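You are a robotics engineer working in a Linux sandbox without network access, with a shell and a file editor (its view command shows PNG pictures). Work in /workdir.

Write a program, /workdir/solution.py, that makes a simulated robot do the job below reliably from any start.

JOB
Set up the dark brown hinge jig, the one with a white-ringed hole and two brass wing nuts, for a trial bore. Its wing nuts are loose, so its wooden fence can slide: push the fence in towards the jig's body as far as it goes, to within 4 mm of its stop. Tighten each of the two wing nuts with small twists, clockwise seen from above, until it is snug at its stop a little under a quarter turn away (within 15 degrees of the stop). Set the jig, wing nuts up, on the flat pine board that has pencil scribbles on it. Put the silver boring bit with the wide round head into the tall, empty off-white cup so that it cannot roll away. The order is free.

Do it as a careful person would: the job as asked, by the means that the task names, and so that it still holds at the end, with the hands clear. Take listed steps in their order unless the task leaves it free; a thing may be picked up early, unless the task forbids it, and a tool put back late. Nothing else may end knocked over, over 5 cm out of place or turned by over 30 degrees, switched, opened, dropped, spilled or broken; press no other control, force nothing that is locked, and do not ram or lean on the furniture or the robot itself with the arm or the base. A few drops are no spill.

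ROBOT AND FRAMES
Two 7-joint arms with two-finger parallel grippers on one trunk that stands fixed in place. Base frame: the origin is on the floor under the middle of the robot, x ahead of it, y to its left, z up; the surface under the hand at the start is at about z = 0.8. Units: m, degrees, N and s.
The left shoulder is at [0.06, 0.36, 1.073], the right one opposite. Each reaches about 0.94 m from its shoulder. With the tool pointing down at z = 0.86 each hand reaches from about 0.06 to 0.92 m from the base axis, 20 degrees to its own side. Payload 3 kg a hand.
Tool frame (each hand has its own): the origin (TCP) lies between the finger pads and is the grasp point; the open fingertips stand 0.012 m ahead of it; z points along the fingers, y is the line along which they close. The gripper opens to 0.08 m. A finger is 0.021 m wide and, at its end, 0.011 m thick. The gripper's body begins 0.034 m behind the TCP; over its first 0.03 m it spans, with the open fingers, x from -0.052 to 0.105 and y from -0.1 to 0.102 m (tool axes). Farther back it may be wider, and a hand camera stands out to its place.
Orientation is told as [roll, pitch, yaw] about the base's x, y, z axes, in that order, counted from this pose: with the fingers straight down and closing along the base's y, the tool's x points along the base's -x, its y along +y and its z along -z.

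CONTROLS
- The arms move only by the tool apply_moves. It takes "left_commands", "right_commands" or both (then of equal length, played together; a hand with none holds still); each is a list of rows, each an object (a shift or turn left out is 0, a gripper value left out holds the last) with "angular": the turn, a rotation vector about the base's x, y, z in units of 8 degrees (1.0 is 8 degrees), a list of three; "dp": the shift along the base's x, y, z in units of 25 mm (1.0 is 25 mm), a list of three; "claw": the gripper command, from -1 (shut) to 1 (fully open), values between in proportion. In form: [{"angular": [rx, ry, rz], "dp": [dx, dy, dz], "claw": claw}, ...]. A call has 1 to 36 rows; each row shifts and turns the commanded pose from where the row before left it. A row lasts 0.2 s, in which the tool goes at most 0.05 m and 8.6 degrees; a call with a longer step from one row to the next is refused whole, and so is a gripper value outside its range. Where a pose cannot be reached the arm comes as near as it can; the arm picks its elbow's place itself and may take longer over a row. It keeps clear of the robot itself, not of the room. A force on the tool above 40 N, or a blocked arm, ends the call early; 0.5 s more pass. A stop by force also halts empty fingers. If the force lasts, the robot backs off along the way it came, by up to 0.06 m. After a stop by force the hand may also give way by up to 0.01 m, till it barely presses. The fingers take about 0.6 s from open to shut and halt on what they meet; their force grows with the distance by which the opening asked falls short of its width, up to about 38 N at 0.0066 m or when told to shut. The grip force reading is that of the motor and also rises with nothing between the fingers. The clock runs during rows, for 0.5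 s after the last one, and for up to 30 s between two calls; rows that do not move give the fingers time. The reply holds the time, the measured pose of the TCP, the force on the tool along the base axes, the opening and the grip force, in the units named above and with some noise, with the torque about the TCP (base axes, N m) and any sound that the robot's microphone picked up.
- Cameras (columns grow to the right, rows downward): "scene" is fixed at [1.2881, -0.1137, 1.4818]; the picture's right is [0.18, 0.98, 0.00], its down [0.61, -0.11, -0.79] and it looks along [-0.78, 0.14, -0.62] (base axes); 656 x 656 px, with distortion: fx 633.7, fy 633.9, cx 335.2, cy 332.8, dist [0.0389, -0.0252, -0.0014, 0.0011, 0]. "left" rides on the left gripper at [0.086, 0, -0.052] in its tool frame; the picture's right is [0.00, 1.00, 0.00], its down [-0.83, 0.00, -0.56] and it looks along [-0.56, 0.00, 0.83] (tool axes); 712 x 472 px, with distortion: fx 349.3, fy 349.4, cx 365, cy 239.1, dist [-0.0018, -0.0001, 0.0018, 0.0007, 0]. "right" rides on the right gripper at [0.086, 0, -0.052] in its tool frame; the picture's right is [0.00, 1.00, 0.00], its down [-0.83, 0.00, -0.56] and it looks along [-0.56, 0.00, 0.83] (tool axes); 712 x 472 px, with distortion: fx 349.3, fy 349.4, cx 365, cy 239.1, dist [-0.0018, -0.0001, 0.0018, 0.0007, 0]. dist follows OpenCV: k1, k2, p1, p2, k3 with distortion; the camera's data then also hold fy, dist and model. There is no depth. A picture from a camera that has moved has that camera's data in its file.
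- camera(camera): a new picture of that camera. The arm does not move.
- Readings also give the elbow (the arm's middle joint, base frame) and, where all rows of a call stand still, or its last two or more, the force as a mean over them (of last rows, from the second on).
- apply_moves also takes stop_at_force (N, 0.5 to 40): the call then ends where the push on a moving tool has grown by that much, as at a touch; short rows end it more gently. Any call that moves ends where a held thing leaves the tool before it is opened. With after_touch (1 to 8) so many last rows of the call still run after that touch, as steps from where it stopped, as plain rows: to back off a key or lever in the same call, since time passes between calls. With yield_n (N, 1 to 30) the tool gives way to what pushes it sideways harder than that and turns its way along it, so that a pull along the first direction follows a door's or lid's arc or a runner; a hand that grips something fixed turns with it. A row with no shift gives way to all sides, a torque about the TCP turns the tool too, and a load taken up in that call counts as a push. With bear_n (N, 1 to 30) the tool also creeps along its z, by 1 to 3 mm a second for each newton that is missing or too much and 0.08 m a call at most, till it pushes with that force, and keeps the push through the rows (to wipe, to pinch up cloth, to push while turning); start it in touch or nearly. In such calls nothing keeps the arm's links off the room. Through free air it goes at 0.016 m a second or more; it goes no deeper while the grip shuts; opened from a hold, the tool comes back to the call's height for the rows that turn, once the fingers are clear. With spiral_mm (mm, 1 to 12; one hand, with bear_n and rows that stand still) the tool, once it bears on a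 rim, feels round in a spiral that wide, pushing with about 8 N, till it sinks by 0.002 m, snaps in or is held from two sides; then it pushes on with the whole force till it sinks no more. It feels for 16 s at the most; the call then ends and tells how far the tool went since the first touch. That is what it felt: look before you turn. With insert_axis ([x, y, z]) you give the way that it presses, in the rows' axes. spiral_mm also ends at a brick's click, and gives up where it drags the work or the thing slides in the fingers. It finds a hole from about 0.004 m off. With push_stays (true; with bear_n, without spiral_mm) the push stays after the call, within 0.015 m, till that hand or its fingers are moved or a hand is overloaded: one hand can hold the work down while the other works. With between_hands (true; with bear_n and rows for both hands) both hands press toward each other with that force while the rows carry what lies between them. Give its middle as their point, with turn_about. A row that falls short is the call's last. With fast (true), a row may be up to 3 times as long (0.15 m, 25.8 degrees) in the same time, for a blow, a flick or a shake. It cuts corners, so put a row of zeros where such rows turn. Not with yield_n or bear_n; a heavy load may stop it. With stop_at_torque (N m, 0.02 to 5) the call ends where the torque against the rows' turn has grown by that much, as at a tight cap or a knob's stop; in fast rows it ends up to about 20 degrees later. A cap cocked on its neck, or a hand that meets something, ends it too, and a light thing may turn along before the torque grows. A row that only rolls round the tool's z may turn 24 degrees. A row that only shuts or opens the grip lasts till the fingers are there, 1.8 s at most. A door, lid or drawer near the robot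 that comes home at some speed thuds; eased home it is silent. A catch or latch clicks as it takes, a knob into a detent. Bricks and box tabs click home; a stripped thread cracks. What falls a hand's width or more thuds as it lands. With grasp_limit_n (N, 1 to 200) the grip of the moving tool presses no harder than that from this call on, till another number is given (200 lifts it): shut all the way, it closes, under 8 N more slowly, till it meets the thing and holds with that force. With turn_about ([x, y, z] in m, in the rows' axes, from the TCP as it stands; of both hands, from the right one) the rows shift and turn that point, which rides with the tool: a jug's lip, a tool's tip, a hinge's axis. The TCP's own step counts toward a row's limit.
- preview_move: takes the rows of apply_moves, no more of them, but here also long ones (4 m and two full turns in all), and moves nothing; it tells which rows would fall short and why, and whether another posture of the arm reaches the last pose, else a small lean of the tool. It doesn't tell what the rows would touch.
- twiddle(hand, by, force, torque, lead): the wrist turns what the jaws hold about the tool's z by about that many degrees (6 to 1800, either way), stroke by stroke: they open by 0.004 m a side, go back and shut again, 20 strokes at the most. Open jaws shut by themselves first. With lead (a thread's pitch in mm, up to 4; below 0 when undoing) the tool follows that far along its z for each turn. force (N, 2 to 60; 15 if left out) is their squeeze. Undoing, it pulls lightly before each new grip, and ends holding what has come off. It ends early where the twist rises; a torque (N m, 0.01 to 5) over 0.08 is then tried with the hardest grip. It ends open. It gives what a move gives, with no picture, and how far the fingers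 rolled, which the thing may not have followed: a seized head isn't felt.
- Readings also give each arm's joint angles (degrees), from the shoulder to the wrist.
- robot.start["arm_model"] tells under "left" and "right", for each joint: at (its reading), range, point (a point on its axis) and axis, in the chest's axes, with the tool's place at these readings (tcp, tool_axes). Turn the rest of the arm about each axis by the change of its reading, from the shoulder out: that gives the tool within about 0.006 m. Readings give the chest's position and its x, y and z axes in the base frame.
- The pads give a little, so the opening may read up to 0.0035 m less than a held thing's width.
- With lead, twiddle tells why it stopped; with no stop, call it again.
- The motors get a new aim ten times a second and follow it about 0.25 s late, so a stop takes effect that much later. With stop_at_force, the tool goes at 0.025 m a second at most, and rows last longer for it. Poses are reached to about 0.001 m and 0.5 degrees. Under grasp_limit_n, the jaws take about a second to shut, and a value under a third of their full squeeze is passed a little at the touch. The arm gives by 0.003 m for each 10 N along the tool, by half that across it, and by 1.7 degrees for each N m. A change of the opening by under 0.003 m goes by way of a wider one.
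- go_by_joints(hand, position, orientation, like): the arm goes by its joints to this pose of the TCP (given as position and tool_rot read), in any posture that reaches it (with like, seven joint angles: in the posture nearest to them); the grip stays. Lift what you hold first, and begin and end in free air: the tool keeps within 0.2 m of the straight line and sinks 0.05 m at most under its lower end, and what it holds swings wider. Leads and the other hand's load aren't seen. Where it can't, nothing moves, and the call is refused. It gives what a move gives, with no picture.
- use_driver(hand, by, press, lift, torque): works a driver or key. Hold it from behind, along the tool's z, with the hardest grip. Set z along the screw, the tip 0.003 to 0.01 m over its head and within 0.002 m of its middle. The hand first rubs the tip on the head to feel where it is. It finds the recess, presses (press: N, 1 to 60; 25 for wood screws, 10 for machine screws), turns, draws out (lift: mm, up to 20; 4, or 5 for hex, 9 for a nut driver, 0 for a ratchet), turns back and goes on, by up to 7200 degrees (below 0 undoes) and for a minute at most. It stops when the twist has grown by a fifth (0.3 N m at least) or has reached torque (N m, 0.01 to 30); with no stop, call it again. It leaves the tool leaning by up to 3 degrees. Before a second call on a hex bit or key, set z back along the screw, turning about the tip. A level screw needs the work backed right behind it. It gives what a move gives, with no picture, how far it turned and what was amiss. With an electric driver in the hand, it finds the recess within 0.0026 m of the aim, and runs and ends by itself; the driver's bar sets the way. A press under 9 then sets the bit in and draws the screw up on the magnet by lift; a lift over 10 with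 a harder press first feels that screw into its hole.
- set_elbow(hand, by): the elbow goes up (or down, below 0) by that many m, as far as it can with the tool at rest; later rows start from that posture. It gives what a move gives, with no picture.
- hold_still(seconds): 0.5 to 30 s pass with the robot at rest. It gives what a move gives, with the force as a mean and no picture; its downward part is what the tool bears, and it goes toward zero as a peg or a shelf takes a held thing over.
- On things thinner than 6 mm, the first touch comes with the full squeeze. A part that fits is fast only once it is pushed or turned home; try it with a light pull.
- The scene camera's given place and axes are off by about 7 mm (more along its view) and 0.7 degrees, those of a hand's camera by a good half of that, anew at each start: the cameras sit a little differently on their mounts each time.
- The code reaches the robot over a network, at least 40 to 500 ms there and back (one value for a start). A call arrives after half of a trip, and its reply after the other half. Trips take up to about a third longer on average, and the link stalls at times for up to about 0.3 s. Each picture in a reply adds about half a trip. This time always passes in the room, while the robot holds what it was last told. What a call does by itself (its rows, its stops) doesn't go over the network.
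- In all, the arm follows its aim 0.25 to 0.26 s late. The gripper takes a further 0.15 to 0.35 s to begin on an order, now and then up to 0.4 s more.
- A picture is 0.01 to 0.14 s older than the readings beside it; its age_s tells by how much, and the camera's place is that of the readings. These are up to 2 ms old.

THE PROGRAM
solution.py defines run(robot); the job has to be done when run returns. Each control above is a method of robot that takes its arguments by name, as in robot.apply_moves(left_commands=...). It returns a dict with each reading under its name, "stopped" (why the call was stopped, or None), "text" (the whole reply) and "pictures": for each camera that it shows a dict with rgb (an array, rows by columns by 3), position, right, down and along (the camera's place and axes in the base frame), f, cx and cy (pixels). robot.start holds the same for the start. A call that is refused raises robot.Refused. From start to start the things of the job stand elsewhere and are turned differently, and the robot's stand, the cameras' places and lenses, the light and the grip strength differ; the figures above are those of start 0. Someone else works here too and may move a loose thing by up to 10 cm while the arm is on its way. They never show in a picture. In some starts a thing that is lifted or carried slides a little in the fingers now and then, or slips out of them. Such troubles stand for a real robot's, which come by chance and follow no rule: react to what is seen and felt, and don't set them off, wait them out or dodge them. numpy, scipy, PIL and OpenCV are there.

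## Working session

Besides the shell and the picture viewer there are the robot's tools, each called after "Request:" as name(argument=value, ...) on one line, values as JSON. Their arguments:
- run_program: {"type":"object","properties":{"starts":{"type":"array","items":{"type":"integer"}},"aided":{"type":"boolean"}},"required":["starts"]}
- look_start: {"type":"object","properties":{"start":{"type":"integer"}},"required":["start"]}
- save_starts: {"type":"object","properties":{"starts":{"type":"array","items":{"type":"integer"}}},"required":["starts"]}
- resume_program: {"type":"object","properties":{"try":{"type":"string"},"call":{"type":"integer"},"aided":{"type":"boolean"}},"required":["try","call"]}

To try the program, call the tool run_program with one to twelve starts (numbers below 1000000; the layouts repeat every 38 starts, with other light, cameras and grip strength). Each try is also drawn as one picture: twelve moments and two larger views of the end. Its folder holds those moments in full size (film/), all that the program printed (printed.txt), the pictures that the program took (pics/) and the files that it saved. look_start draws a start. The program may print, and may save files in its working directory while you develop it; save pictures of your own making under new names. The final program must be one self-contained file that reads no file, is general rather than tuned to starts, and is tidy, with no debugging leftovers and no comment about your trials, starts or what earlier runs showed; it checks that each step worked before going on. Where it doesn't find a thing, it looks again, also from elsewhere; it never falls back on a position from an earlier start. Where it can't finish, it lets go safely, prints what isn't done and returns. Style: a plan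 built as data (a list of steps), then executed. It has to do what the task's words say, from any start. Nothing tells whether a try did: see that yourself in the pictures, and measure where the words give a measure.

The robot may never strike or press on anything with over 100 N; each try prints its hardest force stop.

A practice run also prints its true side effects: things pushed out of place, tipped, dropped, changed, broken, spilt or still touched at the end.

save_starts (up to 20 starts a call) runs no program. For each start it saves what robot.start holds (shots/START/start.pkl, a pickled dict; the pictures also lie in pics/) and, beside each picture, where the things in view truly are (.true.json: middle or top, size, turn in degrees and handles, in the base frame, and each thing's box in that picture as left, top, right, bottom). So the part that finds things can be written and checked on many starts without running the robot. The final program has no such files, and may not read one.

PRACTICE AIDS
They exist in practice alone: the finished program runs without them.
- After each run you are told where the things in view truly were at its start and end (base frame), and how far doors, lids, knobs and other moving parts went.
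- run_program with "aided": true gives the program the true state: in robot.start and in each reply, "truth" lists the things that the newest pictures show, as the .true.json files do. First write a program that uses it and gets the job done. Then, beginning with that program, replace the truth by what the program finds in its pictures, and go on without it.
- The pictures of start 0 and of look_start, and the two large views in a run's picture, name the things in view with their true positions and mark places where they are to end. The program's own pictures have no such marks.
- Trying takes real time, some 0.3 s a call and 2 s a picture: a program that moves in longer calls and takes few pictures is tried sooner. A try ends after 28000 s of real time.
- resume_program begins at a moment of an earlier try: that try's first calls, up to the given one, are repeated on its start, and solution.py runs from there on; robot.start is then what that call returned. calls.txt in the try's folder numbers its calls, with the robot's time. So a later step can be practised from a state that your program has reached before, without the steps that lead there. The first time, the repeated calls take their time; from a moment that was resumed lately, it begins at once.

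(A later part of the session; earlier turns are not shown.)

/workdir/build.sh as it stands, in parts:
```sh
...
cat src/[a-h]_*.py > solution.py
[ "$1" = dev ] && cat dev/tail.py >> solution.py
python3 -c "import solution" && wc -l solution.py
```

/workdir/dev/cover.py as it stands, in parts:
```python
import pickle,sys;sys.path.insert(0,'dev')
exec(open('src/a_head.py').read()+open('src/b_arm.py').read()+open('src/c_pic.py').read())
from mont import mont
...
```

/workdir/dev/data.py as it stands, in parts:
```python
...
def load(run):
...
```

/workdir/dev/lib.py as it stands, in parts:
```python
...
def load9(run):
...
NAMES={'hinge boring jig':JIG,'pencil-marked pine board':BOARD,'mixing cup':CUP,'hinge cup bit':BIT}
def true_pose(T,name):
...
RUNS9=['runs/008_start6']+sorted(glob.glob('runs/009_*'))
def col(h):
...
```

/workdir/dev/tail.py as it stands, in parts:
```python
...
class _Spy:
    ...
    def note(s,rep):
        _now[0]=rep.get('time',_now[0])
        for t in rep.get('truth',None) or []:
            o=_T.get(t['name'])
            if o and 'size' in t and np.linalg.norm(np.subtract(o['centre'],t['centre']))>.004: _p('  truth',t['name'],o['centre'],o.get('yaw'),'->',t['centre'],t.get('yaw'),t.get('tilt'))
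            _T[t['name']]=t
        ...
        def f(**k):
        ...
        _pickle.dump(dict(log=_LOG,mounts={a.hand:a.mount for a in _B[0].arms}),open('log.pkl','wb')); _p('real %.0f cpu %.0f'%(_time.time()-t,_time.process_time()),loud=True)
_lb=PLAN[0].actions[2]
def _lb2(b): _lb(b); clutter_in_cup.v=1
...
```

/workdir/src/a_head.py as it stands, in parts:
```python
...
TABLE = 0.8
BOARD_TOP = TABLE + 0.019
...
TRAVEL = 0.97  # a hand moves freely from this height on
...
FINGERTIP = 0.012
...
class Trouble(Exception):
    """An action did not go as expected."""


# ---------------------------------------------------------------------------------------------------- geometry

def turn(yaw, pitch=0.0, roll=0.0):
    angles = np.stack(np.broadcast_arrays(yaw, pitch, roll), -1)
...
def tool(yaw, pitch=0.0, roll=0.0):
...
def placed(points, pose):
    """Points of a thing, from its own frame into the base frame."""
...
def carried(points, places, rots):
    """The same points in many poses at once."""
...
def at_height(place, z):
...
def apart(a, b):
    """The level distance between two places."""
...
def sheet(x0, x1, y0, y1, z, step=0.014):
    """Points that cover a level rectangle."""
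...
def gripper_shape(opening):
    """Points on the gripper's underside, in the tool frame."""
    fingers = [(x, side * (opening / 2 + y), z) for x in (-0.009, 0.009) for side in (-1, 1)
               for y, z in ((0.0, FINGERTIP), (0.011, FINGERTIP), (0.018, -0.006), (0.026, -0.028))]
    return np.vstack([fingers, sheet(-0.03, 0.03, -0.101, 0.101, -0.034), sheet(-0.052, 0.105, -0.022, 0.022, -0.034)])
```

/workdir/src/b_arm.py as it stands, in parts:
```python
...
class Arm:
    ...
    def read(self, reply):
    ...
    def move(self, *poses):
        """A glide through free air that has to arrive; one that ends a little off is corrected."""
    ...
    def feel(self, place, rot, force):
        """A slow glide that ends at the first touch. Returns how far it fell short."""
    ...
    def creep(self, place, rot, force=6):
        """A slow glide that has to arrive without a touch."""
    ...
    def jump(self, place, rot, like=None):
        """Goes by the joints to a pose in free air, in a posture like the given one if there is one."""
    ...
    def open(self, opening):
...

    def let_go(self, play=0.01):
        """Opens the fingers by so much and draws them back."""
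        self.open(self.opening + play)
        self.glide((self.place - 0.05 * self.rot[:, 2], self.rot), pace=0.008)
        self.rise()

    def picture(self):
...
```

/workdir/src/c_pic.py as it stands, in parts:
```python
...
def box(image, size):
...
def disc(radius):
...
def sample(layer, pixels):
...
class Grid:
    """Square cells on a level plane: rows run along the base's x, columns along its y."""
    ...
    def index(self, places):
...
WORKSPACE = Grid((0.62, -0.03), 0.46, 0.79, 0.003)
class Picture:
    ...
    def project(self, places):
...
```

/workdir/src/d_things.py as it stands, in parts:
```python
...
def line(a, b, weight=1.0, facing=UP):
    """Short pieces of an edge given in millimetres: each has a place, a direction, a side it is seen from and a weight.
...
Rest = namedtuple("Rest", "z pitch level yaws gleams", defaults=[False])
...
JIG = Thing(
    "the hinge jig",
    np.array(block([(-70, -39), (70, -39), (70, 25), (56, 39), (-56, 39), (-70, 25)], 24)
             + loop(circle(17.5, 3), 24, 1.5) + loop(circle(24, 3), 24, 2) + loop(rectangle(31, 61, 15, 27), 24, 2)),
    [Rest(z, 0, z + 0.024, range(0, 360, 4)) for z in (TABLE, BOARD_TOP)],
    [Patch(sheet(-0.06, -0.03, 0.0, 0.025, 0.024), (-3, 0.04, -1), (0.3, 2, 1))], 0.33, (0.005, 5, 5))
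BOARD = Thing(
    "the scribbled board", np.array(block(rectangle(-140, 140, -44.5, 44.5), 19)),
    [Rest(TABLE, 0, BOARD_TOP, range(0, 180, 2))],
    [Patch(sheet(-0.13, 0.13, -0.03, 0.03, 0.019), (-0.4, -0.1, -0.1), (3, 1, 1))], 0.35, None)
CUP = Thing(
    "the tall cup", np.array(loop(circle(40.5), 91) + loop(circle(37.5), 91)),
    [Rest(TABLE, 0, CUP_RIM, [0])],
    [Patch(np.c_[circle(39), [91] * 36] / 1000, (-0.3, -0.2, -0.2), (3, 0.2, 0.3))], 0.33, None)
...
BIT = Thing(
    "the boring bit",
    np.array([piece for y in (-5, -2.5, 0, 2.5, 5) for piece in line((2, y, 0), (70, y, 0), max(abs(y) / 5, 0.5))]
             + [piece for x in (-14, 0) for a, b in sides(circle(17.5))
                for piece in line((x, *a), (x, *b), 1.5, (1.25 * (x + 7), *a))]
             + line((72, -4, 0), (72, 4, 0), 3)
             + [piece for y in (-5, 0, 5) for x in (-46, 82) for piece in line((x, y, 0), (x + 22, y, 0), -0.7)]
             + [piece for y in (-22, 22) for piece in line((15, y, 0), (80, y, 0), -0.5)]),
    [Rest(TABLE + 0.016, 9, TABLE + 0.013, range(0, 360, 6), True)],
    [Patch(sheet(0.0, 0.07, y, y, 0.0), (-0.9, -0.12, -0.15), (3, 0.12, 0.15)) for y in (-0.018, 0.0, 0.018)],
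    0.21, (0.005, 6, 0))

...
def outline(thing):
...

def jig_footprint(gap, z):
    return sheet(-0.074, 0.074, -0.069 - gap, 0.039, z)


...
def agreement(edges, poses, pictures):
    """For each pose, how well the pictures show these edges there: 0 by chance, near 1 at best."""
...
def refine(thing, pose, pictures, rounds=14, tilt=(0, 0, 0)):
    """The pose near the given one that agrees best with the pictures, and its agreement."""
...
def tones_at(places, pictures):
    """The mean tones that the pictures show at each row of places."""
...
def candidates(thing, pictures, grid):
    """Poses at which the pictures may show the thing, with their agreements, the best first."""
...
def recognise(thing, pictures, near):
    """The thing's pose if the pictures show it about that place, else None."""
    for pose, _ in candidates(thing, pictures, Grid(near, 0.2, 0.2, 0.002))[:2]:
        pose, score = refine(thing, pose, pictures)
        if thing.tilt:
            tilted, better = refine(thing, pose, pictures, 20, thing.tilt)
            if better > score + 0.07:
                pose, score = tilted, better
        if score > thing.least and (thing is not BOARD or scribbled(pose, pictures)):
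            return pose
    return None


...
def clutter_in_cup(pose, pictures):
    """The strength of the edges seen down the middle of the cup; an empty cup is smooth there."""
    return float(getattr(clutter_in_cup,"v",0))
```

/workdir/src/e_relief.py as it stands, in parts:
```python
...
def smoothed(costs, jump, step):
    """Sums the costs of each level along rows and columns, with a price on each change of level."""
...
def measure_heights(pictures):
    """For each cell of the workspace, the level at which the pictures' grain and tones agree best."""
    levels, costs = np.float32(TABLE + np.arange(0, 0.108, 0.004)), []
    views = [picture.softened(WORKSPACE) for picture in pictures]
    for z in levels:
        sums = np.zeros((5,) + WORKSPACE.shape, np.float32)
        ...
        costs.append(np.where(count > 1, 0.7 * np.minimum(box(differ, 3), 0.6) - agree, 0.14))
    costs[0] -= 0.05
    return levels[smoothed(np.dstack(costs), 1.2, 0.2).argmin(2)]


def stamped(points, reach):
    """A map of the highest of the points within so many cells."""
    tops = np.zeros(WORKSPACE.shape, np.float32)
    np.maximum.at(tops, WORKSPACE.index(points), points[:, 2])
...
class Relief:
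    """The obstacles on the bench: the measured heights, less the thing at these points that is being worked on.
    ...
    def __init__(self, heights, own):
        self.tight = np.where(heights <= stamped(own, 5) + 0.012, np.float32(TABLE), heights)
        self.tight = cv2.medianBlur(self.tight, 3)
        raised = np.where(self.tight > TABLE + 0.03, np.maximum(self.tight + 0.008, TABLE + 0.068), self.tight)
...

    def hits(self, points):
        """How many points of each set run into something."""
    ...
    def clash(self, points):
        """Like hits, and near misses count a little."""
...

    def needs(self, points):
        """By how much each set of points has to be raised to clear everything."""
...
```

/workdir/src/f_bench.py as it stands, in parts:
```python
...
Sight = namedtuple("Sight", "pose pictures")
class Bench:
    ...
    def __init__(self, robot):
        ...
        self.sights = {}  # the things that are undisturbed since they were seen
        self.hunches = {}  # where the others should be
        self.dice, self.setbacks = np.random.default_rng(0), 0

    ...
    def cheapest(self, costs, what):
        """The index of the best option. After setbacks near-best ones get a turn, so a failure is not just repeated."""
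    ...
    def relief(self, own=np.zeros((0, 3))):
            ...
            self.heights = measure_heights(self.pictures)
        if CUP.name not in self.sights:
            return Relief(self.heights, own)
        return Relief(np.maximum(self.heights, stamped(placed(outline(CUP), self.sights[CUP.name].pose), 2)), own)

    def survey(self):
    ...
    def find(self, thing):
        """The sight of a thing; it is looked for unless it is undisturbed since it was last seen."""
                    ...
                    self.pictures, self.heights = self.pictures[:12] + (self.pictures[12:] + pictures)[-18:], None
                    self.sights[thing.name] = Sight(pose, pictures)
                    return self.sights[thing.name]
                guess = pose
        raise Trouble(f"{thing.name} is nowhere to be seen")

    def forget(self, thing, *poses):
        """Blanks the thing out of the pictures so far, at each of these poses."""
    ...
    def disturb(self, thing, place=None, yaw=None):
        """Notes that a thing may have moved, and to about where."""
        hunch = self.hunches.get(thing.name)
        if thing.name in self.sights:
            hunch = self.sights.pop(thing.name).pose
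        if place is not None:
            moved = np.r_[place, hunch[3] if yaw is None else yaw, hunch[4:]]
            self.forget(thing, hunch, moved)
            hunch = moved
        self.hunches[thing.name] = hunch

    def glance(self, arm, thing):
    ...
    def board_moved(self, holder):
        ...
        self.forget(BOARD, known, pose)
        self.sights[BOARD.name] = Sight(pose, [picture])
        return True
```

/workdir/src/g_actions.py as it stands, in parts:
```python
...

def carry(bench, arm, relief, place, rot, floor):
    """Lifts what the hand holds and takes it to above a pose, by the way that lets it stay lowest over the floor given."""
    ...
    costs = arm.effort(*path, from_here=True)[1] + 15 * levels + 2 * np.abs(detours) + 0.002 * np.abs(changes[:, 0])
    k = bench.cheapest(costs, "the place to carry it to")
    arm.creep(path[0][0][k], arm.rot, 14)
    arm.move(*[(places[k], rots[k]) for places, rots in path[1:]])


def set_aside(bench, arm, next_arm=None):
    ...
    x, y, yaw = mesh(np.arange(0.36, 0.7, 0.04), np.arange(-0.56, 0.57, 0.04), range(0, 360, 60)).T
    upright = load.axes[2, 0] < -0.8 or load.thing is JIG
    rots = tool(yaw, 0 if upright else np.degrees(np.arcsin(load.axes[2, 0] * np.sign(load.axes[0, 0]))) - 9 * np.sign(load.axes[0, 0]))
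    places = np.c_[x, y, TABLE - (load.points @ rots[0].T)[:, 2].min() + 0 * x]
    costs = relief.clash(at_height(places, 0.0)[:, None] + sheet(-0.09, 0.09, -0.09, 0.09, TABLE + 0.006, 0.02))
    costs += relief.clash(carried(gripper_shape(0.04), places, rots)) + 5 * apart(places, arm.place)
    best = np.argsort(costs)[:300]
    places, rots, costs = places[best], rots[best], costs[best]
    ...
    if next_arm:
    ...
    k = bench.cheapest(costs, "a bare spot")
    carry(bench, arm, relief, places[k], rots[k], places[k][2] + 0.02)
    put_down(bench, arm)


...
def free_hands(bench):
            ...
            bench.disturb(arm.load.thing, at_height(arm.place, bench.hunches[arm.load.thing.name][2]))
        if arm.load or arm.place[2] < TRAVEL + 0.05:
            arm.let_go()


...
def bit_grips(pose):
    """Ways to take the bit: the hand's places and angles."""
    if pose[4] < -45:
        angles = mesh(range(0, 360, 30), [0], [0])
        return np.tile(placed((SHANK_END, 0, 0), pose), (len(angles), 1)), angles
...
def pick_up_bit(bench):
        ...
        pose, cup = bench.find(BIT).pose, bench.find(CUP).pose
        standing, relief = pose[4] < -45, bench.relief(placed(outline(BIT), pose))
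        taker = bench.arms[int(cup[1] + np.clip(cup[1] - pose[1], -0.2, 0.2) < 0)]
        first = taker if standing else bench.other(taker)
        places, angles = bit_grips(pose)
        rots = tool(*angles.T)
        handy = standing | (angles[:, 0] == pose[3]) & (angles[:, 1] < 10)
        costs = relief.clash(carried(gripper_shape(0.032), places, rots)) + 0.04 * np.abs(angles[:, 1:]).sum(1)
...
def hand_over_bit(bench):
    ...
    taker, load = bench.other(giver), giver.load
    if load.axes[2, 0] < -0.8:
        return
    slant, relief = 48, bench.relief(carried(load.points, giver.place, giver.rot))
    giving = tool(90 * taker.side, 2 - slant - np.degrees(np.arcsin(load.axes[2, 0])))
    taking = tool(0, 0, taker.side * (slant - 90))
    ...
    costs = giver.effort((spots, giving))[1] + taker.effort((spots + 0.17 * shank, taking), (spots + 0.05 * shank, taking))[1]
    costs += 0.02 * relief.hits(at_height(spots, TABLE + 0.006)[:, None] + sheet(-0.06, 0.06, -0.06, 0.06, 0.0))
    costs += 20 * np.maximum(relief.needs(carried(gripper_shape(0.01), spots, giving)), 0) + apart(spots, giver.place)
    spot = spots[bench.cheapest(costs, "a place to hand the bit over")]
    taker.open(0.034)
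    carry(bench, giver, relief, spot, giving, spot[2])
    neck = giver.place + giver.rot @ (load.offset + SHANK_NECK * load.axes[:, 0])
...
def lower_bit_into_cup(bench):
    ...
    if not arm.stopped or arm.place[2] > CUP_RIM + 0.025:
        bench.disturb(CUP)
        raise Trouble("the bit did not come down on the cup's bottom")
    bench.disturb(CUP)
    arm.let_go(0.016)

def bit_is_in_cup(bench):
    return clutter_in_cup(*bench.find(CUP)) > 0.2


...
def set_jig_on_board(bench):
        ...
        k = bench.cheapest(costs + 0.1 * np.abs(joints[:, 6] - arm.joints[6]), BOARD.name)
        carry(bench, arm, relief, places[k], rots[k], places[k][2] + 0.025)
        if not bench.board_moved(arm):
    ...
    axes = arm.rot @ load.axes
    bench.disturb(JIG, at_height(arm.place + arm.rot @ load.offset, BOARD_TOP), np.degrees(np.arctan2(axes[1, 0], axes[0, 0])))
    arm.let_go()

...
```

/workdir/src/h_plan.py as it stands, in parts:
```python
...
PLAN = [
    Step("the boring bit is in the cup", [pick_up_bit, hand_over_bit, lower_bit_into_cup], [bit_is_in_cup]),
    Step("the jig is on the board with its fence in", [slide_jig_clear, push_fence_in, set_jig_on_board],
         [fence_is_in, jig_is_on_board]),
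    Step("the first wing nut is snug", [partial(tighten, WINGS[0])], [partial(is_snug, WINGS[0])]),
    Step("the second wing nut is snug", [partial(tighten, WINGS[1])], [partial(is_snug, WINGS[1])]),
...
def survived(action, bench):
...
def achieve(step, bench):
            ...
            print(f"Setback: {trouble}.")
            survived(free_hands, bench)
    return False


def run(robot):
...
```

View /workdir/runs/016_start1/relief1.png

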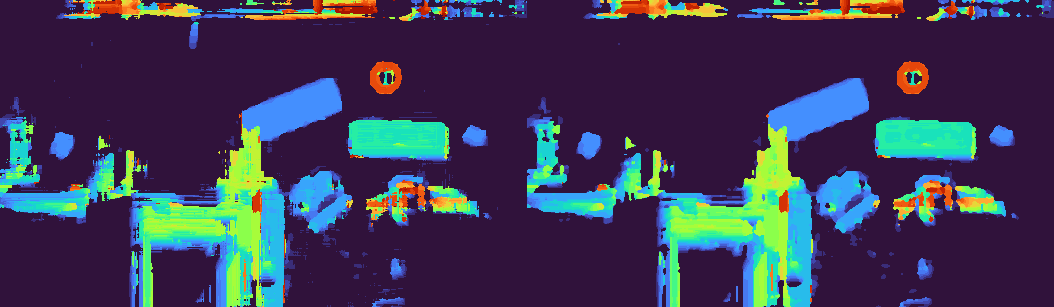

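```bash
cd /workdir && python3 - <<'EOF'
import re
p='src/e_relief.py'; s=open(p).read()
s=s.replace('''    """For each cell of the workspace, the level at which the pictures' grain and tones agree best."""''','''    """For each cell of the workspace, the level at which the pictures agree best; 0 beyond the table's edge."""''')
s=s.replace('''    costs[0] -= 0.05
    return levels[smoothed(np.dstack(costs), 1.2, 0.2).argmin(2)]
''','''    costs[0] -= 0.05
    heights = levels[smoothed(np.dstack(costs), 1.2, 0.2).argmin(2)]
    bare = np.uint8((heights == levels[0]) & (box(costs[0], 5) < -0.3))
    bare = cv2.morphologyEx(bare, cv2.MORPH_OPEN, disc(4), borderType=cv2.BORDER_CONSTANT, borderValue=0)
    bare[len(bare) // 3:] = 1
    return heights * cv2.fillConvexPoly(np.zeros_like(bare), cv2.convexHull(cv2.findNonZero(bare)), 1)
''')
open(p,'w').write(s)
EOF
cat > dev/t9.py <<'EOF'
from lib import *
ims=[]
for run in RUNS9[:12]:
    P,m=load9(run); h=measure_heights([p for p in P if p.tag=='survey'])
    im=col(h-.8); im[h==0]=(255,255,255); ims.append(im[:150])
cv2.imwrite('/tmp/t9.png',np.vstack([np.hstack(ims[i:i+2]) for i in range(0,12,2)]))
EOF
cd /workdir && time python3 dev/t9.py
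```

```text
real	1m38.578s
user	1m23.220s
sys	0m8.503s
```

View /tmp/t9.png

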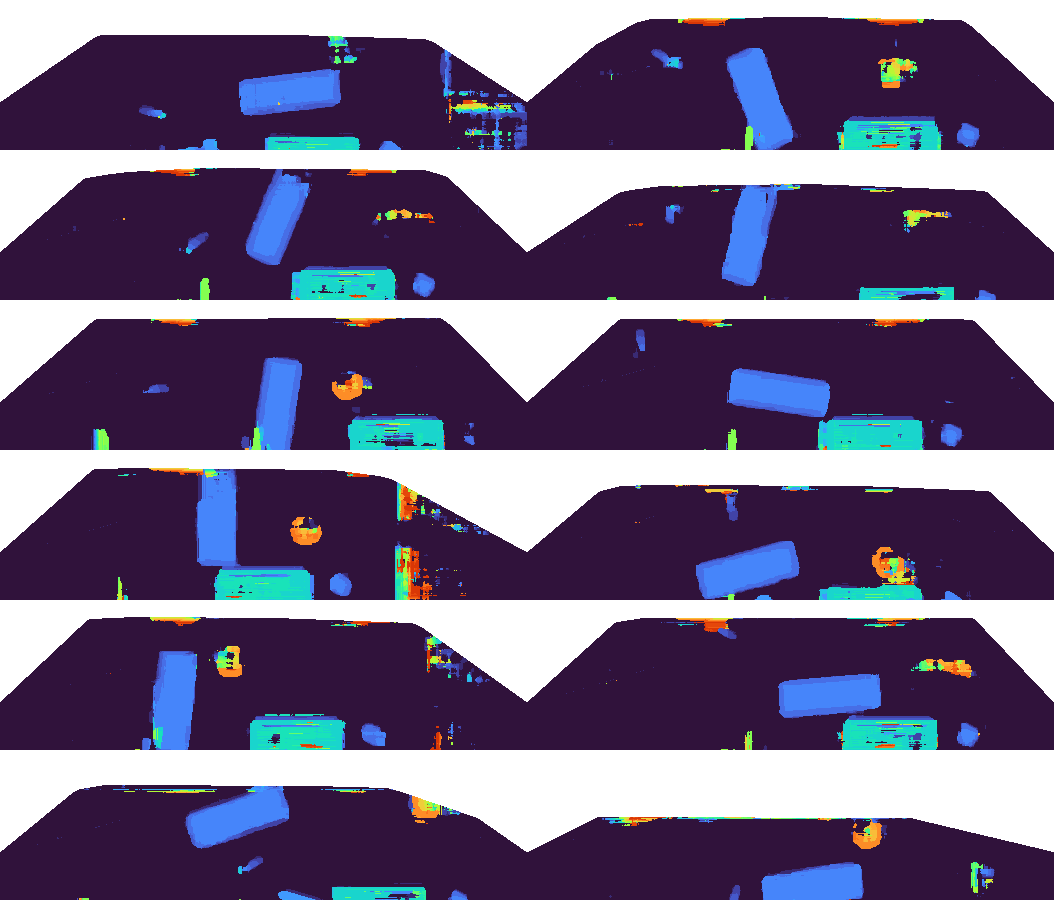

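```bash
cd /workdir && python3 - <<'EOF'
def sub(p,*pairs):
    s=open(p).read()
    for a,b in pairs:
        assert s.count(a)==1,(p,a,s.count(a))
        s=s.replace(a,b)
    open(p,'w').write(s)
sub('src/a_head.py',
('''    """An action did not go as expected."""
''','''    """An action did not go as expected."""


class Missing(Trouble):
    """A thing was not found, however it was looked for."""
'''),
("((0.0, FINGERTIP), (0.011, FINGERTIP), (0.018, -0.006), (0.026, -0.028))","((0.0, FINGERTIP), (0.011, FINGERTIP), (0.022, -0.007), (0.028, -0.028))"))
sub('src/e_relief.py',
('''    return heights * cv2.fillConvexPoly(np.zeros_like(bare), cv2.convexHull(cv2.findNonZero(bare)), 1)
''','''    table = cv2.fillConvexPoly(np.zeros_like(bare), cv2.convexHull(cv2.findNonZero(bare)), 1)
    return heights * cv2.erode(table, disc(5))
'''),
('''        self.tight = np.where(heights <= stamped(own, 5) + 0.012, np.float32(TABLE), heights)
''','''        self.tight = np.where(heights <= stamped(own, 5) + 0.012, np.minimum(heights, np.float32(TABLE)), heights)
'''),
('''    def needs(self, points):''','''    def uneven(self, places, half):
        """How much of the square round each place is anything but bare table."""
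        cells = WORKSPACE.index(places[:, None] + sheet(-half, half, -half, half, 0.0))
        return (np.abs(self.tight[cells] - TABLE) > 0.006).mean(-1)

    def needs(self, points):'''))
sub('src/d_things.py',
('''             + line((72, -4, 0), (72, 4, 0), 3)
             + [piece for y in (-5, 0, 5) for x in (-46, 82) for piece in line((x, y, 0), (x + 22, y, 0), -0.7)]''',
'''             + line((72, -4, 0), (72, 4, 0), 6)
             + [piece for y in (-5, 0, 5) for x in (-46, 76) for piece in line((x, y, 0), (x + 22, y, 0), -1.2)]'''),
('''    [Rest(TABLE + 0.016, 9, TABLE + 0.013, range(0, 360, 6), True)],
''','''    [Rest(z + 0.016, 9, z + 0.013, range(0, 360, 6), True) for z in (TABLE, BOARD_TOP)]
    + [Rest(z + 0.014, -90, z + 0.014, [0]) for z in (TABLE, BOARD_TOP)],
'''),
("    0.21, (0.005, 6, 0))","    0.19, (0.005, 6, 0))"),
('''    for pose, _ in candidates(thing, pictures, Grid(near, 0.2, 0.2, 0.002))[:2]:
        pose, score = refine(thing, pose, pictures)
''','''    for rough, _ in candidates(thing, pictures, Grid(near, 0.2, 0.2, 0.002))[:2]:
        # Either rim of the bit's head can pass for the other, so the bit is also tried a head's thickness off.
        offsets = (-0.014, 0, 0.014) if thing is BIT and not standing(rough) else [0]
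        starts = [np.r_[at_height(placed((offset, 0, 0), rough), rough[2]), rough[3:]] for offset in offsets]
        pose, score = max((refine(thing, start, pictures) for start in starts), key=lambda fit: fit[1])
'''),
('''def jig_footprint(''','''def standing(pose):
    """Whether a bit in this pose stands on its head."""
    return pose[4] < -45


def jig_footprint('''))
sub('src/f_bench.py',
('''        self.hunches = {}  # where the others should be''','''        self.hunches = {}  # the pose that each thing seen so far should have now'''),
('''        if CUP.name not in self.sights:
            return Relief(self.heights, own)
        return Relief(np.maximum(self.heights, stamped(placed(outline(CUP), self.sights[CUP.name].pose), 2)), own)
''','''        if CUP.name not in self.hunches:
            return Relief(self.heights, own)
        return Relief(np.maximum(self.heights, stamped(placed(outline(CUP), self.hunches[CUP.name]), 2)), own)
'''),
('''                    self.sights[thing.name] = Sight(pose, pictures)
                    return self.sights[thing.name]
                guess = pose
        raise Trouble(f"{thing.name} is nowhere to be seen")
''','''                    return self.note(thing, pose, pictures)
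                guess = pose
        raise Missing(f"{thing.name} is nowhere to be seen")

    def note(self, thing, pose, pictures):
        self.hunches[thing.name], self.sights[thing.name] = pose, Sight(pose, pictures)
        return self.sights[thing.name]
'''),
('''        hunch = self.hunches.get(thing.name)
        if thing.name in self.sights:
            hunch = self.sights.pop(thing.name).pose
        if place is not None:
            moved = np.r_[place, hunch[3] if yaw is None else yaw, hunch[4:]]
            self.forget(thing, hunch, moved)
            hunch = moved
        self.hunches[thing.name] = hunch
''','''        self.sights.pop(thing.name, None)
        if place is not None:
            before = self.hunches[thing.name]
            self.hunches[thing.name] = np.r_[place, before[3] if yaw is None else yaw, before[4:]]
            self.forget(thing, before, self.hunches[thing.name])
'''),
('''        self.sights[BOARD.name] = Sight(pose, [picture])
''','''        self.note(BOARD, pose, [picture])
'''))
sub('src/g_actions.py',
('''    k = bench.cheapest(costs, "the place to carry it to")
    arm.creep(path[0][0][k], arm.rot, 14)
    arm.move(*[(places[k], rots[k]) for places, rots in path[1:]])
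''','''    if np.isfinite(costs.min()):
        k = costs.argmin()
        arm.creep(path[0][0][k], arm.rot, 14)
        arm.move(*[(places[k], rots[k]) for places, rots in path[1:]])
    else:
        arm.feel(at_height(arm.place, TRAVEL), arm.rot, 14)
        arm.jump(at_height(place, TRAVEL + 0.08), rot)
        arm.move((at_height(place, levels.min()), rot))
'''),
('''    upright = load.axes[2, 0] < -0.8 or load.thing is JIG
    rots = tool(yaw, 0 if upright else np.degrees(np.arcsin(load.axes[2, 0] * np.sign(load.axes[0, 0]))) - 9 * np.sign(load.axes[0, 0]))
    places = np.c_[x, y, TABLE - (load.points @ rots[0].T)[:, 2].min() + 0 * x]
    costs = relief.clash(at_height(places, 0.0)[:, None] + sheet(-0.09, 0.09, -0.09, 0.09, TABLE + 0.006, 0.02))
    costs += relief.clash(carried(gripper_shape(0.04), places, rots)) + 5 * apart(places, arm.place)
''','''    lies = load.thing is BIT and not hangs(load)
    rots = tool(yaw, np.sign(load.axes[0, 0]) * (dip(load) - BIT.rests[0].pitch) if lies else 0)
    places = np.c_[x, y, TABLE - (rots[:, 2] @ load.points.T).min(1)]
    costs = 100 * relief.uneven(places, 0.09) + relief.clash(carried(gripper_shape(0.04), places, rots))
    costs += 5 * apart(places, arm.place)
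'''),
('''def carry(bench, arm, relief, place, rot, floor):''','''def dip(load):
    """By how many degrees a held bit's shank points the way of the fingers."""
    return np.degrees(np.arcsin(load.axes[2, 0]))


def hangs(load):
    return dip(load) < -60


def carry(arm, relief, place, rot, floor):'''),
("    carry(bench, arm, relief, places[k], rots[k], places[k][2] + 0.02)","    carry(arm, relief, places[k], rots[k], places[k][2] + 0.02)"),
("    carry(bench, giver, relief, spot, giving, spot[2])","    carry(giver, relief, spot, giving, spot[2])"),
("        carry(bench, arm, relief, places[k], rots[k], places[k][2] + 0.025)","        carry(arm, relief, places[k], rots[k], places[k][2] + 0.025)"),
('''        if arm.load or arm.place[2] < TRAVEL + 0.05:
            arm.let_go()
''','''        if arm.load or arm.place[2] < TRAVEL - 0.01:
            arm.let_go()
'''),
("    if pose[4] < -45:\n","    if standing(pose):\n"),
('''        standing, relief = pose[4] < -45, bench.relief(placed(outline(BIT), pose))
''','''        relief = bench.relief(placed(outline(BIT), pose))
'''),
("first = taker if standing else","first = taker if standing(pose) else"),
("handy = standing | (","handy = standing(pose) | ("),
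('''    if load.axes[2, 0] < -0.8:
        return''','''    if hangs(load):
        return'''),
("2 - slant - np.degrees(np.arcsin(load.axes[2, 0])))","2 - slant - dip(load))"),
('''    costs += 0.02 * relief.hits(at_height(spots, TABLE + 0.006)[:, None] + sheet(-0.06, 0.06, -0.06, 0.06, 0.0))
''','''    costs += 2 * relief.uneven(spots, 0.06)
'''),
('''    bench.disturb(CUP)
    arm.let_go(0.016)
''','''    bench.disturb(CUP)
    bench.disturb(BIT, at_height(cup, TABLE + 0.02))
    arm.let_go()
'''),
('''    return clutter_in_cup(*bench.find(CUP)) > 0.2
''','''    """Whether the bit was last at the cup, and the cup now shows something inside."""
    cup = bench.find(CUP)
    return BIT.name in bench.hunches and apart(bench.hunches[BIT.name], cup.pose) < 0.13 and clutter_in_cup(*cup) > 0.1
'''))
sub('src/b_arm.py',
("    def let_go(self, play=0.01):","    def let_go(self, play=0.006):"))
sub('src/g_actions.py',
('''np.degrees(np.arctan2(axes[1, 0], axes[0, 0])))
    arm.let_go()''','''np.degrees(np.arctan2(axes[1, 0], axes[0, 0])))
    arm.let_go(0.01)'''))
sub('src/d_things.py',
('''    return float(getattr(clutter_in_cup,"v",0))''','''    places = np.float32(placed(sheet(-0.018, 0.018, -0.018, 0.018, 0.085, 0.001), pose))
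    return np.mean([sample(picture.edges, picture.project(places))[..., 2].mean() for picture in pictures])'''))
sub('src/h_plan.py',
('''            survived(free_hands, bench)
    return False''','''            survived(free_hands, bench)
            if isinstance(trouble, Missing):
                break
    return False'''))
s=open('dev/tail.py').read()
s=s[:s.index('_lb=PLAN')]
s=s.replace("if o and 'size' in t and np.linalg","if o and 'size' in t and t['name'] not in('battery pack','pine scrap','corner block') and np.linalg")
open('dev/tail.py','w').write(s)
EOF
./build.sh dev; cat dev/t5.py; grep -n "truth" runs/016_start1/full.txt | awk '{print $3,$4,$5}' | sort | uniq -c
```

```text
1454 solution.py
from lib import *
for run in RUNS9:
    t=time.time(); P,m=load9(run); S=[p for p in P if p.tag=='survey']; o=run[-2:]+' %.0fs'%(time.time()-t)
    for name,th in NAMES.items():
        t=time.time(); T=true_pose(P[-1].truth,name); C=candidates(th,S,WORKSPACE)
        hit=[s for c,s in C if apart(c,T)<.012]; miss=[s for c,s in C if apart(c,T)>.06]
        o+=f' | {name[-3:]} {hit[0] if hit else -1:.2f}/{miss[0] if miss else 0:.2f}'
        ps=[p for p in P if p.tag==name]; C=candidates(th,ps,Grid(T,.2,.2,.002))
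        pose,s=refine(th.edges,C[0][0],ps,th.spread); miss=[s for c,s in C if apart(c,T)>.06]
        o+=f' {s:.2f}/{miss[0] if miss else 0:.2f} e{1000*apart(pose,T):.1f} {time.time()-t:.0f}s'
    print(o,flush=True)
    283 battery pack [0.524,
    284 battery pack [0.74,
     85 corner block [0.834,
      5 hinge boring jig
     16 hinge cup bit
      1 mixing cup [0.39,
      2 mixing cup [0.391,
      1 mixing cup [0.437,
      1 mixing cup [0.438,
      1 mixing cup [0.449,
    391 pine scrap [0.56,
    390 pine scrap [0.59,
```

```bash
cd /workdir && cat > dev/t5.py <<'EOF'
from lib import *
for run in RUNS9:
    t=time.time(); P,m=load9(run); S=[p for p in P if p.tag=='survey']; o=run[-2:]
    for name,th in list(NAMES.items())[3:]:
        t=time.time(); T=true_pose(P[-1].truth,name); C=candidates(th,S,WORKSPACE)
        hit=[s for c,s in C if apart(c,T)<.02]; miss=[(s,c) for c,s in C if apart(c,T)>.06]
        o+=f' | {name[-3:]} {hit[0] if hit else -1:.2f}/'+' '.join('%.2f(%.3f,%d)'%(s,c[2],c[4]) for s,c in miss[:3])+f' {time.time()-t:.0f}s'
        ps=[p for p in P if p.tag==name]; pose=recognise(th,ps,T); C=candidates(th,ps,Grid(T,.2,.2,.002)); miss=[s for c,s in C if apart(c,T)>.06]
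        o+=f' close {agreement(th.edges,pose[None],ps)[0]:.2f}/{miss[0] if miss else 0:.2f} e{1000*apart(pose,T):.1f} z{pose[2]:.3f} {time.time()-t:.0f}s'
    B=true_pose(P[-1].truth,'pencil-marked pine board'); o+=' board tone %s'%np.round(tones_at(placed(BOARD.patches[0].points,B),[p for p in P if p.tag=='pencil-marked pine board']),2)
    print(o,flush=True)
EOF
python3 dev/t5.py
```

```text
t6 | bit 0.27/0.18(0.835,9) 0.16(0.835,9) 0.15(0.816,9) 13s close 0.25/0.18 e0.8 z0.816 28s board tone [0.32 0.04 0.07]
45 | bit 0.39/0.18(0.814,-90) 0.17(0.833,-90) 0.14(0.835,9) 12s close 0.37/0.17 e1.4 z0.816 26s board tone [0.4  0.08 0.1 ]
47 | bit 0.29/0.17(0.816,9) 0.14(0.835,9) 0.13(0.814,-90) 9s close 0.30/0.12 e1.5 z0.816 23s board tone [0.28 0.08 0.1 ]
49 | bit 0.35/0.22(0.833,-90) 0.19(0.816,9) 0.10(0.816,9) 11s close 0.31/0.13 e0.8 z0.816 26s board tone [0.39 0.02 0.04]
51 | bit 0.32/0.12(0.833,-90) 0.12(0.816,9) 0.11(0.816,9) 12s close 0.33/0.13 e1.5 z0.816 25s board tone [0.43 0.09 0.1 ]
57 | bit 0.26/0.22(0.816,9) 0.20(0.835,9) 0.19(0.816,9) 12s close 0.29/0.17 e0.6 z0.816 24s board tone [0.38 0.07 0.09]
58 | bit 0.22/0.32(0.816,9) 0.17(0.816,9) 0.15(0.816,9) 7s close 0.27/0.15 e1.1 z0.816 15s board tone [0.38 0.06 0.09]
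62 | bit 0.31/0.18(0.816,9) 0.15(0.814,-90) 0.10(0.816,9) 8s close 0.26/0.17 e0.8 z0.816 19s board tone [0.46 0.08 0.09]
66 | bit 0.17/0.18(0.816,9) 0.10(0.816,9) 0.10(0.816,9) 6s close 0.34/0.17 e0.7 z0.816 14s board tone [0.42 0.07 0.1 ]
67 | bit 0.29/0.18(0.814,-90) 0.16(0.833,-90) 0.11(0.816,9) 6s close 0.34/0.16 e0.5 z0.816 15s board tone [0.39 0.08 0.1 ]
68 | bit 0.32/0.14(0.835,9) 0.13(0.816,9) 0.07(0.816,9) 7s close 0.30/0.12 e2.0 z0.816 20s board tone [ 0.32 -0.01  0.05]
70 | bit 0.29/0.16(0.816,9) 0.15(0.835,9) 0.15(0.816,9) 7s close 0.22/0.18 e0.4 z0.816 15s board tone [0.27 0.07 0.09]
74 | bit 0.30/0.15(0.833,-90) 0.14(0.816,9) 0.13(0.816,9) 6s close 0.33/0.12 e1.1 z0.816 14s board tone [0.35 0.06 0.1 ]
```

Request:
run_program(starts=[1,4], aided=true)

```text
start 1: the program ran to its end; ended at 677 s after 337 calls; force stops 0; side effects: none; picture: runs/017_start1/film.png
truly, at the start (base frame, m): jig fence middle [0.784, 0.172, 0.813], slid to 0.02 (shut 0.0, open 0.02); jig right wing cam middle [0.708, 0.174, 0.833], turned to 80.0 degrees (shut 0.0, open 80.0); jig left wing cam middle [0.772, 0.097, 0.833], turned to 80.0 degrees (shut 0.0, open 80.0); hinge boring jig middle [0.725, 0.123, 0.812], turned 129.0 degrees; pencil-marked pine board middle [0.49, 0.054, 0.809], turned 112.0 degrees; hinge cup bit middle [0.258, -0.237, 0.818], turned -9.0 degrees; mixing cup middle [0.391, 0.337, 0.845], turned 44.0 degrees; left long clamp screw handle middle [0.651, -0.118, 0.852], turned to 0.0 degrees (shut -3888.0, open 216.0); left long clamp clutch tab middle [0.689, -0.083, 0.853], turned to -0.0 degrees (shut 0.0, open 9.0); left long clamp sliding jaw middle [0.704, -0.066, 0.853], slid to 0.8765 (shut 0.068, open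 1.0); left long clamp swivel pad middle [0.758, -0.124, 0.852], slid to 0.0 (shut -0.027, open 0.002); steel nail middle [0.565, 0.31, 0.846], slid to 0.0 (shut -0.012, open 0.02); copper nail middle [0.565, 0.44, 0.846], slid to 0.0 (shut -0.012, open 0.02); pine block with nails middle [0.565, 0.37, 0.819], turned -90.0 degrees; corner block middle [0.834, -0.134, 0.838], turned -90.0 degrees; sander switch middle [0.705, 0.409, 0.857], slid to 0.0 (shut 0.0, open 0.016)
truly, at the end (base frame, m): jig fence middle [0.546, 0.071, 0.832], slid to 0.0 (shut 0.0, open 0.02); jig right wing cam middle [0.499, 0.113, 0.852], turned to 1.9 degrees (shut 0.0, open 80.0); jig left wing cam middle [0.519, 0.015, 0.852], turned to 5.6 degrees (shut 0.0, open 80.0); hinge boring jig middle [0.491, 0.06, 0.831], turned 101.0 degrees; pencil-marked pine board middle [0.49, 0.054, 0.809], turned 112.0 degrees; hinge cup bit middle [0.258, -0.237, 0.818], turned -9.0 degrees; mixing cup middle [0.391, 0.337, 0.845], turned 44.0 degrees; copper nail middle [0.565, 0.44, 0.846], slid to 0.0 (shut -0.012, open 0.02); battery pack middle [0.524, -0.756, 0.826], turned -90.0 degrees; pine scrap middle [0.59, -0.63, 0.809], turned -20.0 degrees; pine block with nails middle [0.565, 0.37, 0.819], turned -90.0 degrees; right long clamp screw handle middle [0.656, -0.427, 0.852], turned to -0.0 degrees (shut -3024.0, open 1080.0)
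truly, parts that move: jig fence slides from 0 (shut) to 20 (open) mm: 20 at the start, -0 to 20 on the way, 0 at the end; jig right wing cam turns from 0 (shut) to 80 (open) degrees: 80 at the start, 1.9 to 80 on the way, 1.9 at the end; jig left wing cam turns from 0 (shut) to 80 (open) degrees: 80 at the start, 5.6 to 80 on the way, 5.6 at the end; left long clamp screw handle turns from -3888 (shut) to 216 (open) degrees: 0 at the start, 0 to 0 on the way, 0 at the end; left long clamp clutch tab turns from 0 (shut) to 9 (open) degrees: -0 at the start, -0 to -0 on the way, -0 at the end; left long clamp sliding jaw slides from 68 (shut) to 1000 (open) mm: 876.5 at the start, 876.5 to 876.5 on the way, 876.5 at the end; left long clamp swivel pad slides from -27 (shut) to 2 (open) mm: 0 at the start, 0 to 0 on the way, 0 at the end; steel nail slides from -12 (shut) to 20 (open) mm: 0 at the start, 0 to 0 on the way, 0 at the end
Setback: the right hand did not arrive (out of reach).
Setback: the right hand did not arrive (out of reach).
Setback: the right hand did not arrive (out of reach).
Setback: the right hand did not arrive (out of reach).
Setback: the right hand did not arrive (out of reach).
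Setback: the right hand did not arrive (out of reach).
Setback: the right hand did not arrive (out of reach).
Setback: the right hand did not arrive (out of reach).
Setback: the right hand did not arrive (out of reach).
Setback: the right hand did not arrive (out of reach).
Not done: the boring bit is in the cup.
677 real 1037 cpu 256

start 4: the program ran to its end; ended at 407 s after 204 calls; force stops 0; side effects: none; picture: runs/017_start4/film.png
truly, at the start (base frame, m): jig fence middle [0.589, 0.075, 0.813], slid to 0.02 (shut 0.0, open 0.02); jig right wing cam middle [0.593, -0.001, 0.833], turned to 80.0 degrees (shut 0.0, open 80.0); jig left wing cam middle [0.665, 0.069, 0.833], turned to 80.0 degrees (shut 0.0, open 80.0); hinge boring jig middle [0.642, 0.02, 0.812], turned -136.0 degrees; pencil-marked pine board middle [0.398, -0.091, 0.809], turned 171.0 degrees; hinge cup bit middle [0.338, -0.398, 0.818], turned -49.0 degrees; mixing cup middle [0.503, 0.412, 0.845], turned -155.0 degrees; steel nail middle [0.615, 0.26, 0.846], slid to 0.0 (shut -0.012, open 0.02); left long clamp screw handle middle [0.701, -0.168, 0.852], turned to 0.0 degrees (shut -3888.0, open 216.0); copper nail middle [0.615, 0.39, 0.846], slid to 0.0 (shut -0.012, open 0.02); left long clamp clutch tab middle [0.739, -0.133, 0.853], turned to -0.0 degrees (shut 0.0, open 9.0); pine block with nails middle [0.615, 0.32, 0.819], turned -90.0 degrees; left long clamp sliding jaw middle [0.754, -0.116, 0.853], slid to 0.8765 (shut 0.068, open 1.0); sander switch middle [0.755, 0.359, 0.857], slid to 0.0 (shut 0.0, open 0.016); left long clamp swivel pad middle [0.808, -0.174, 0.852], slid to 0.0 (shut -0.027, open 0.002); cordless palm sander middle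 [0.79, 0.366, 0.855], turned -90.0 degrees
truly, at the end (base frame, m): jig fence middle [0.409, -0.038, 0.832], slid to 0.0 (shut 0.0, open 0.02); jig right wing cam middle [0.35, -0.057, 0.852], turned to 3.3 degrees (shut 0.0, open 80.0); jig left wing cam middle [0.445, -0.089, 0.852], turned to 2.6 degrees (shut 0.0, open 80.0); hinge boring jig middle [0.392, -0.091, 0.831], turned 162.0 degrees; pencil-marked pine board middle [0.398, -0.091, 0.809], turned 171.0 degrees; hinge cup bit middle [0.503, 0.408, 0.844], turned -81.0 degrees; mixing cup middle [0.502, 0.412, 0.845], turned -156.0 degrees; pine scrap middle [0.61, 0.55, 0.809], turned -120.0 degrees; copper nail middle [0.615, 0.39, 0.846], slid to 0.0 (shut -0.012, open 0.02); battery pack middle [0.574, -0.806, 0.826], turned -90.0 degrees
truly, parts that move: jig fence slides from 0 (shut) to 20 (open) mm: 20 at the start, -0 to 20 on the way, 0 at the end; jig right wing cam turns from 0 (shut) to 80 (open) degrees: 80 at the start, 3.3 to 80 on the way, 3.3 at the end; jig left wing cam turns from 0 (shut) to 80 (open) degrees: 80 at the start, 2.6 to 80 on the way, 2.6 at the end; steel nail slides from -12 (shut) to 20 (open) mm: 0 at the start, 0 to 0 on the way, 0 at the end; left long clamp screw handle turns from -3888 (shut) to 216 (open) degrees: 0 at the start, 0 to 0 on the way, 0 at the end; copper nail slides from -12 (shut) to 20 (open) mm: 0 at the start, 0 to 0 on the way, 0 at the end; left long clamp clutch tab turns from 0 (shut) to 9 (open) degrees: -0 at the start, -0 to -0 on the way, -0 at the end; left long clamp sliding jaw slides from 68 (shut) to 1000 (open) mm: 876.5 at the start, 876.5 to 876.5 on the way, 876.5 at the end
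Done: the boring bit is in the cup; the jig is on the board with its fence in; the first wing nut is snug; the second wing nut is snug.
407 real 634 cpu 98
```

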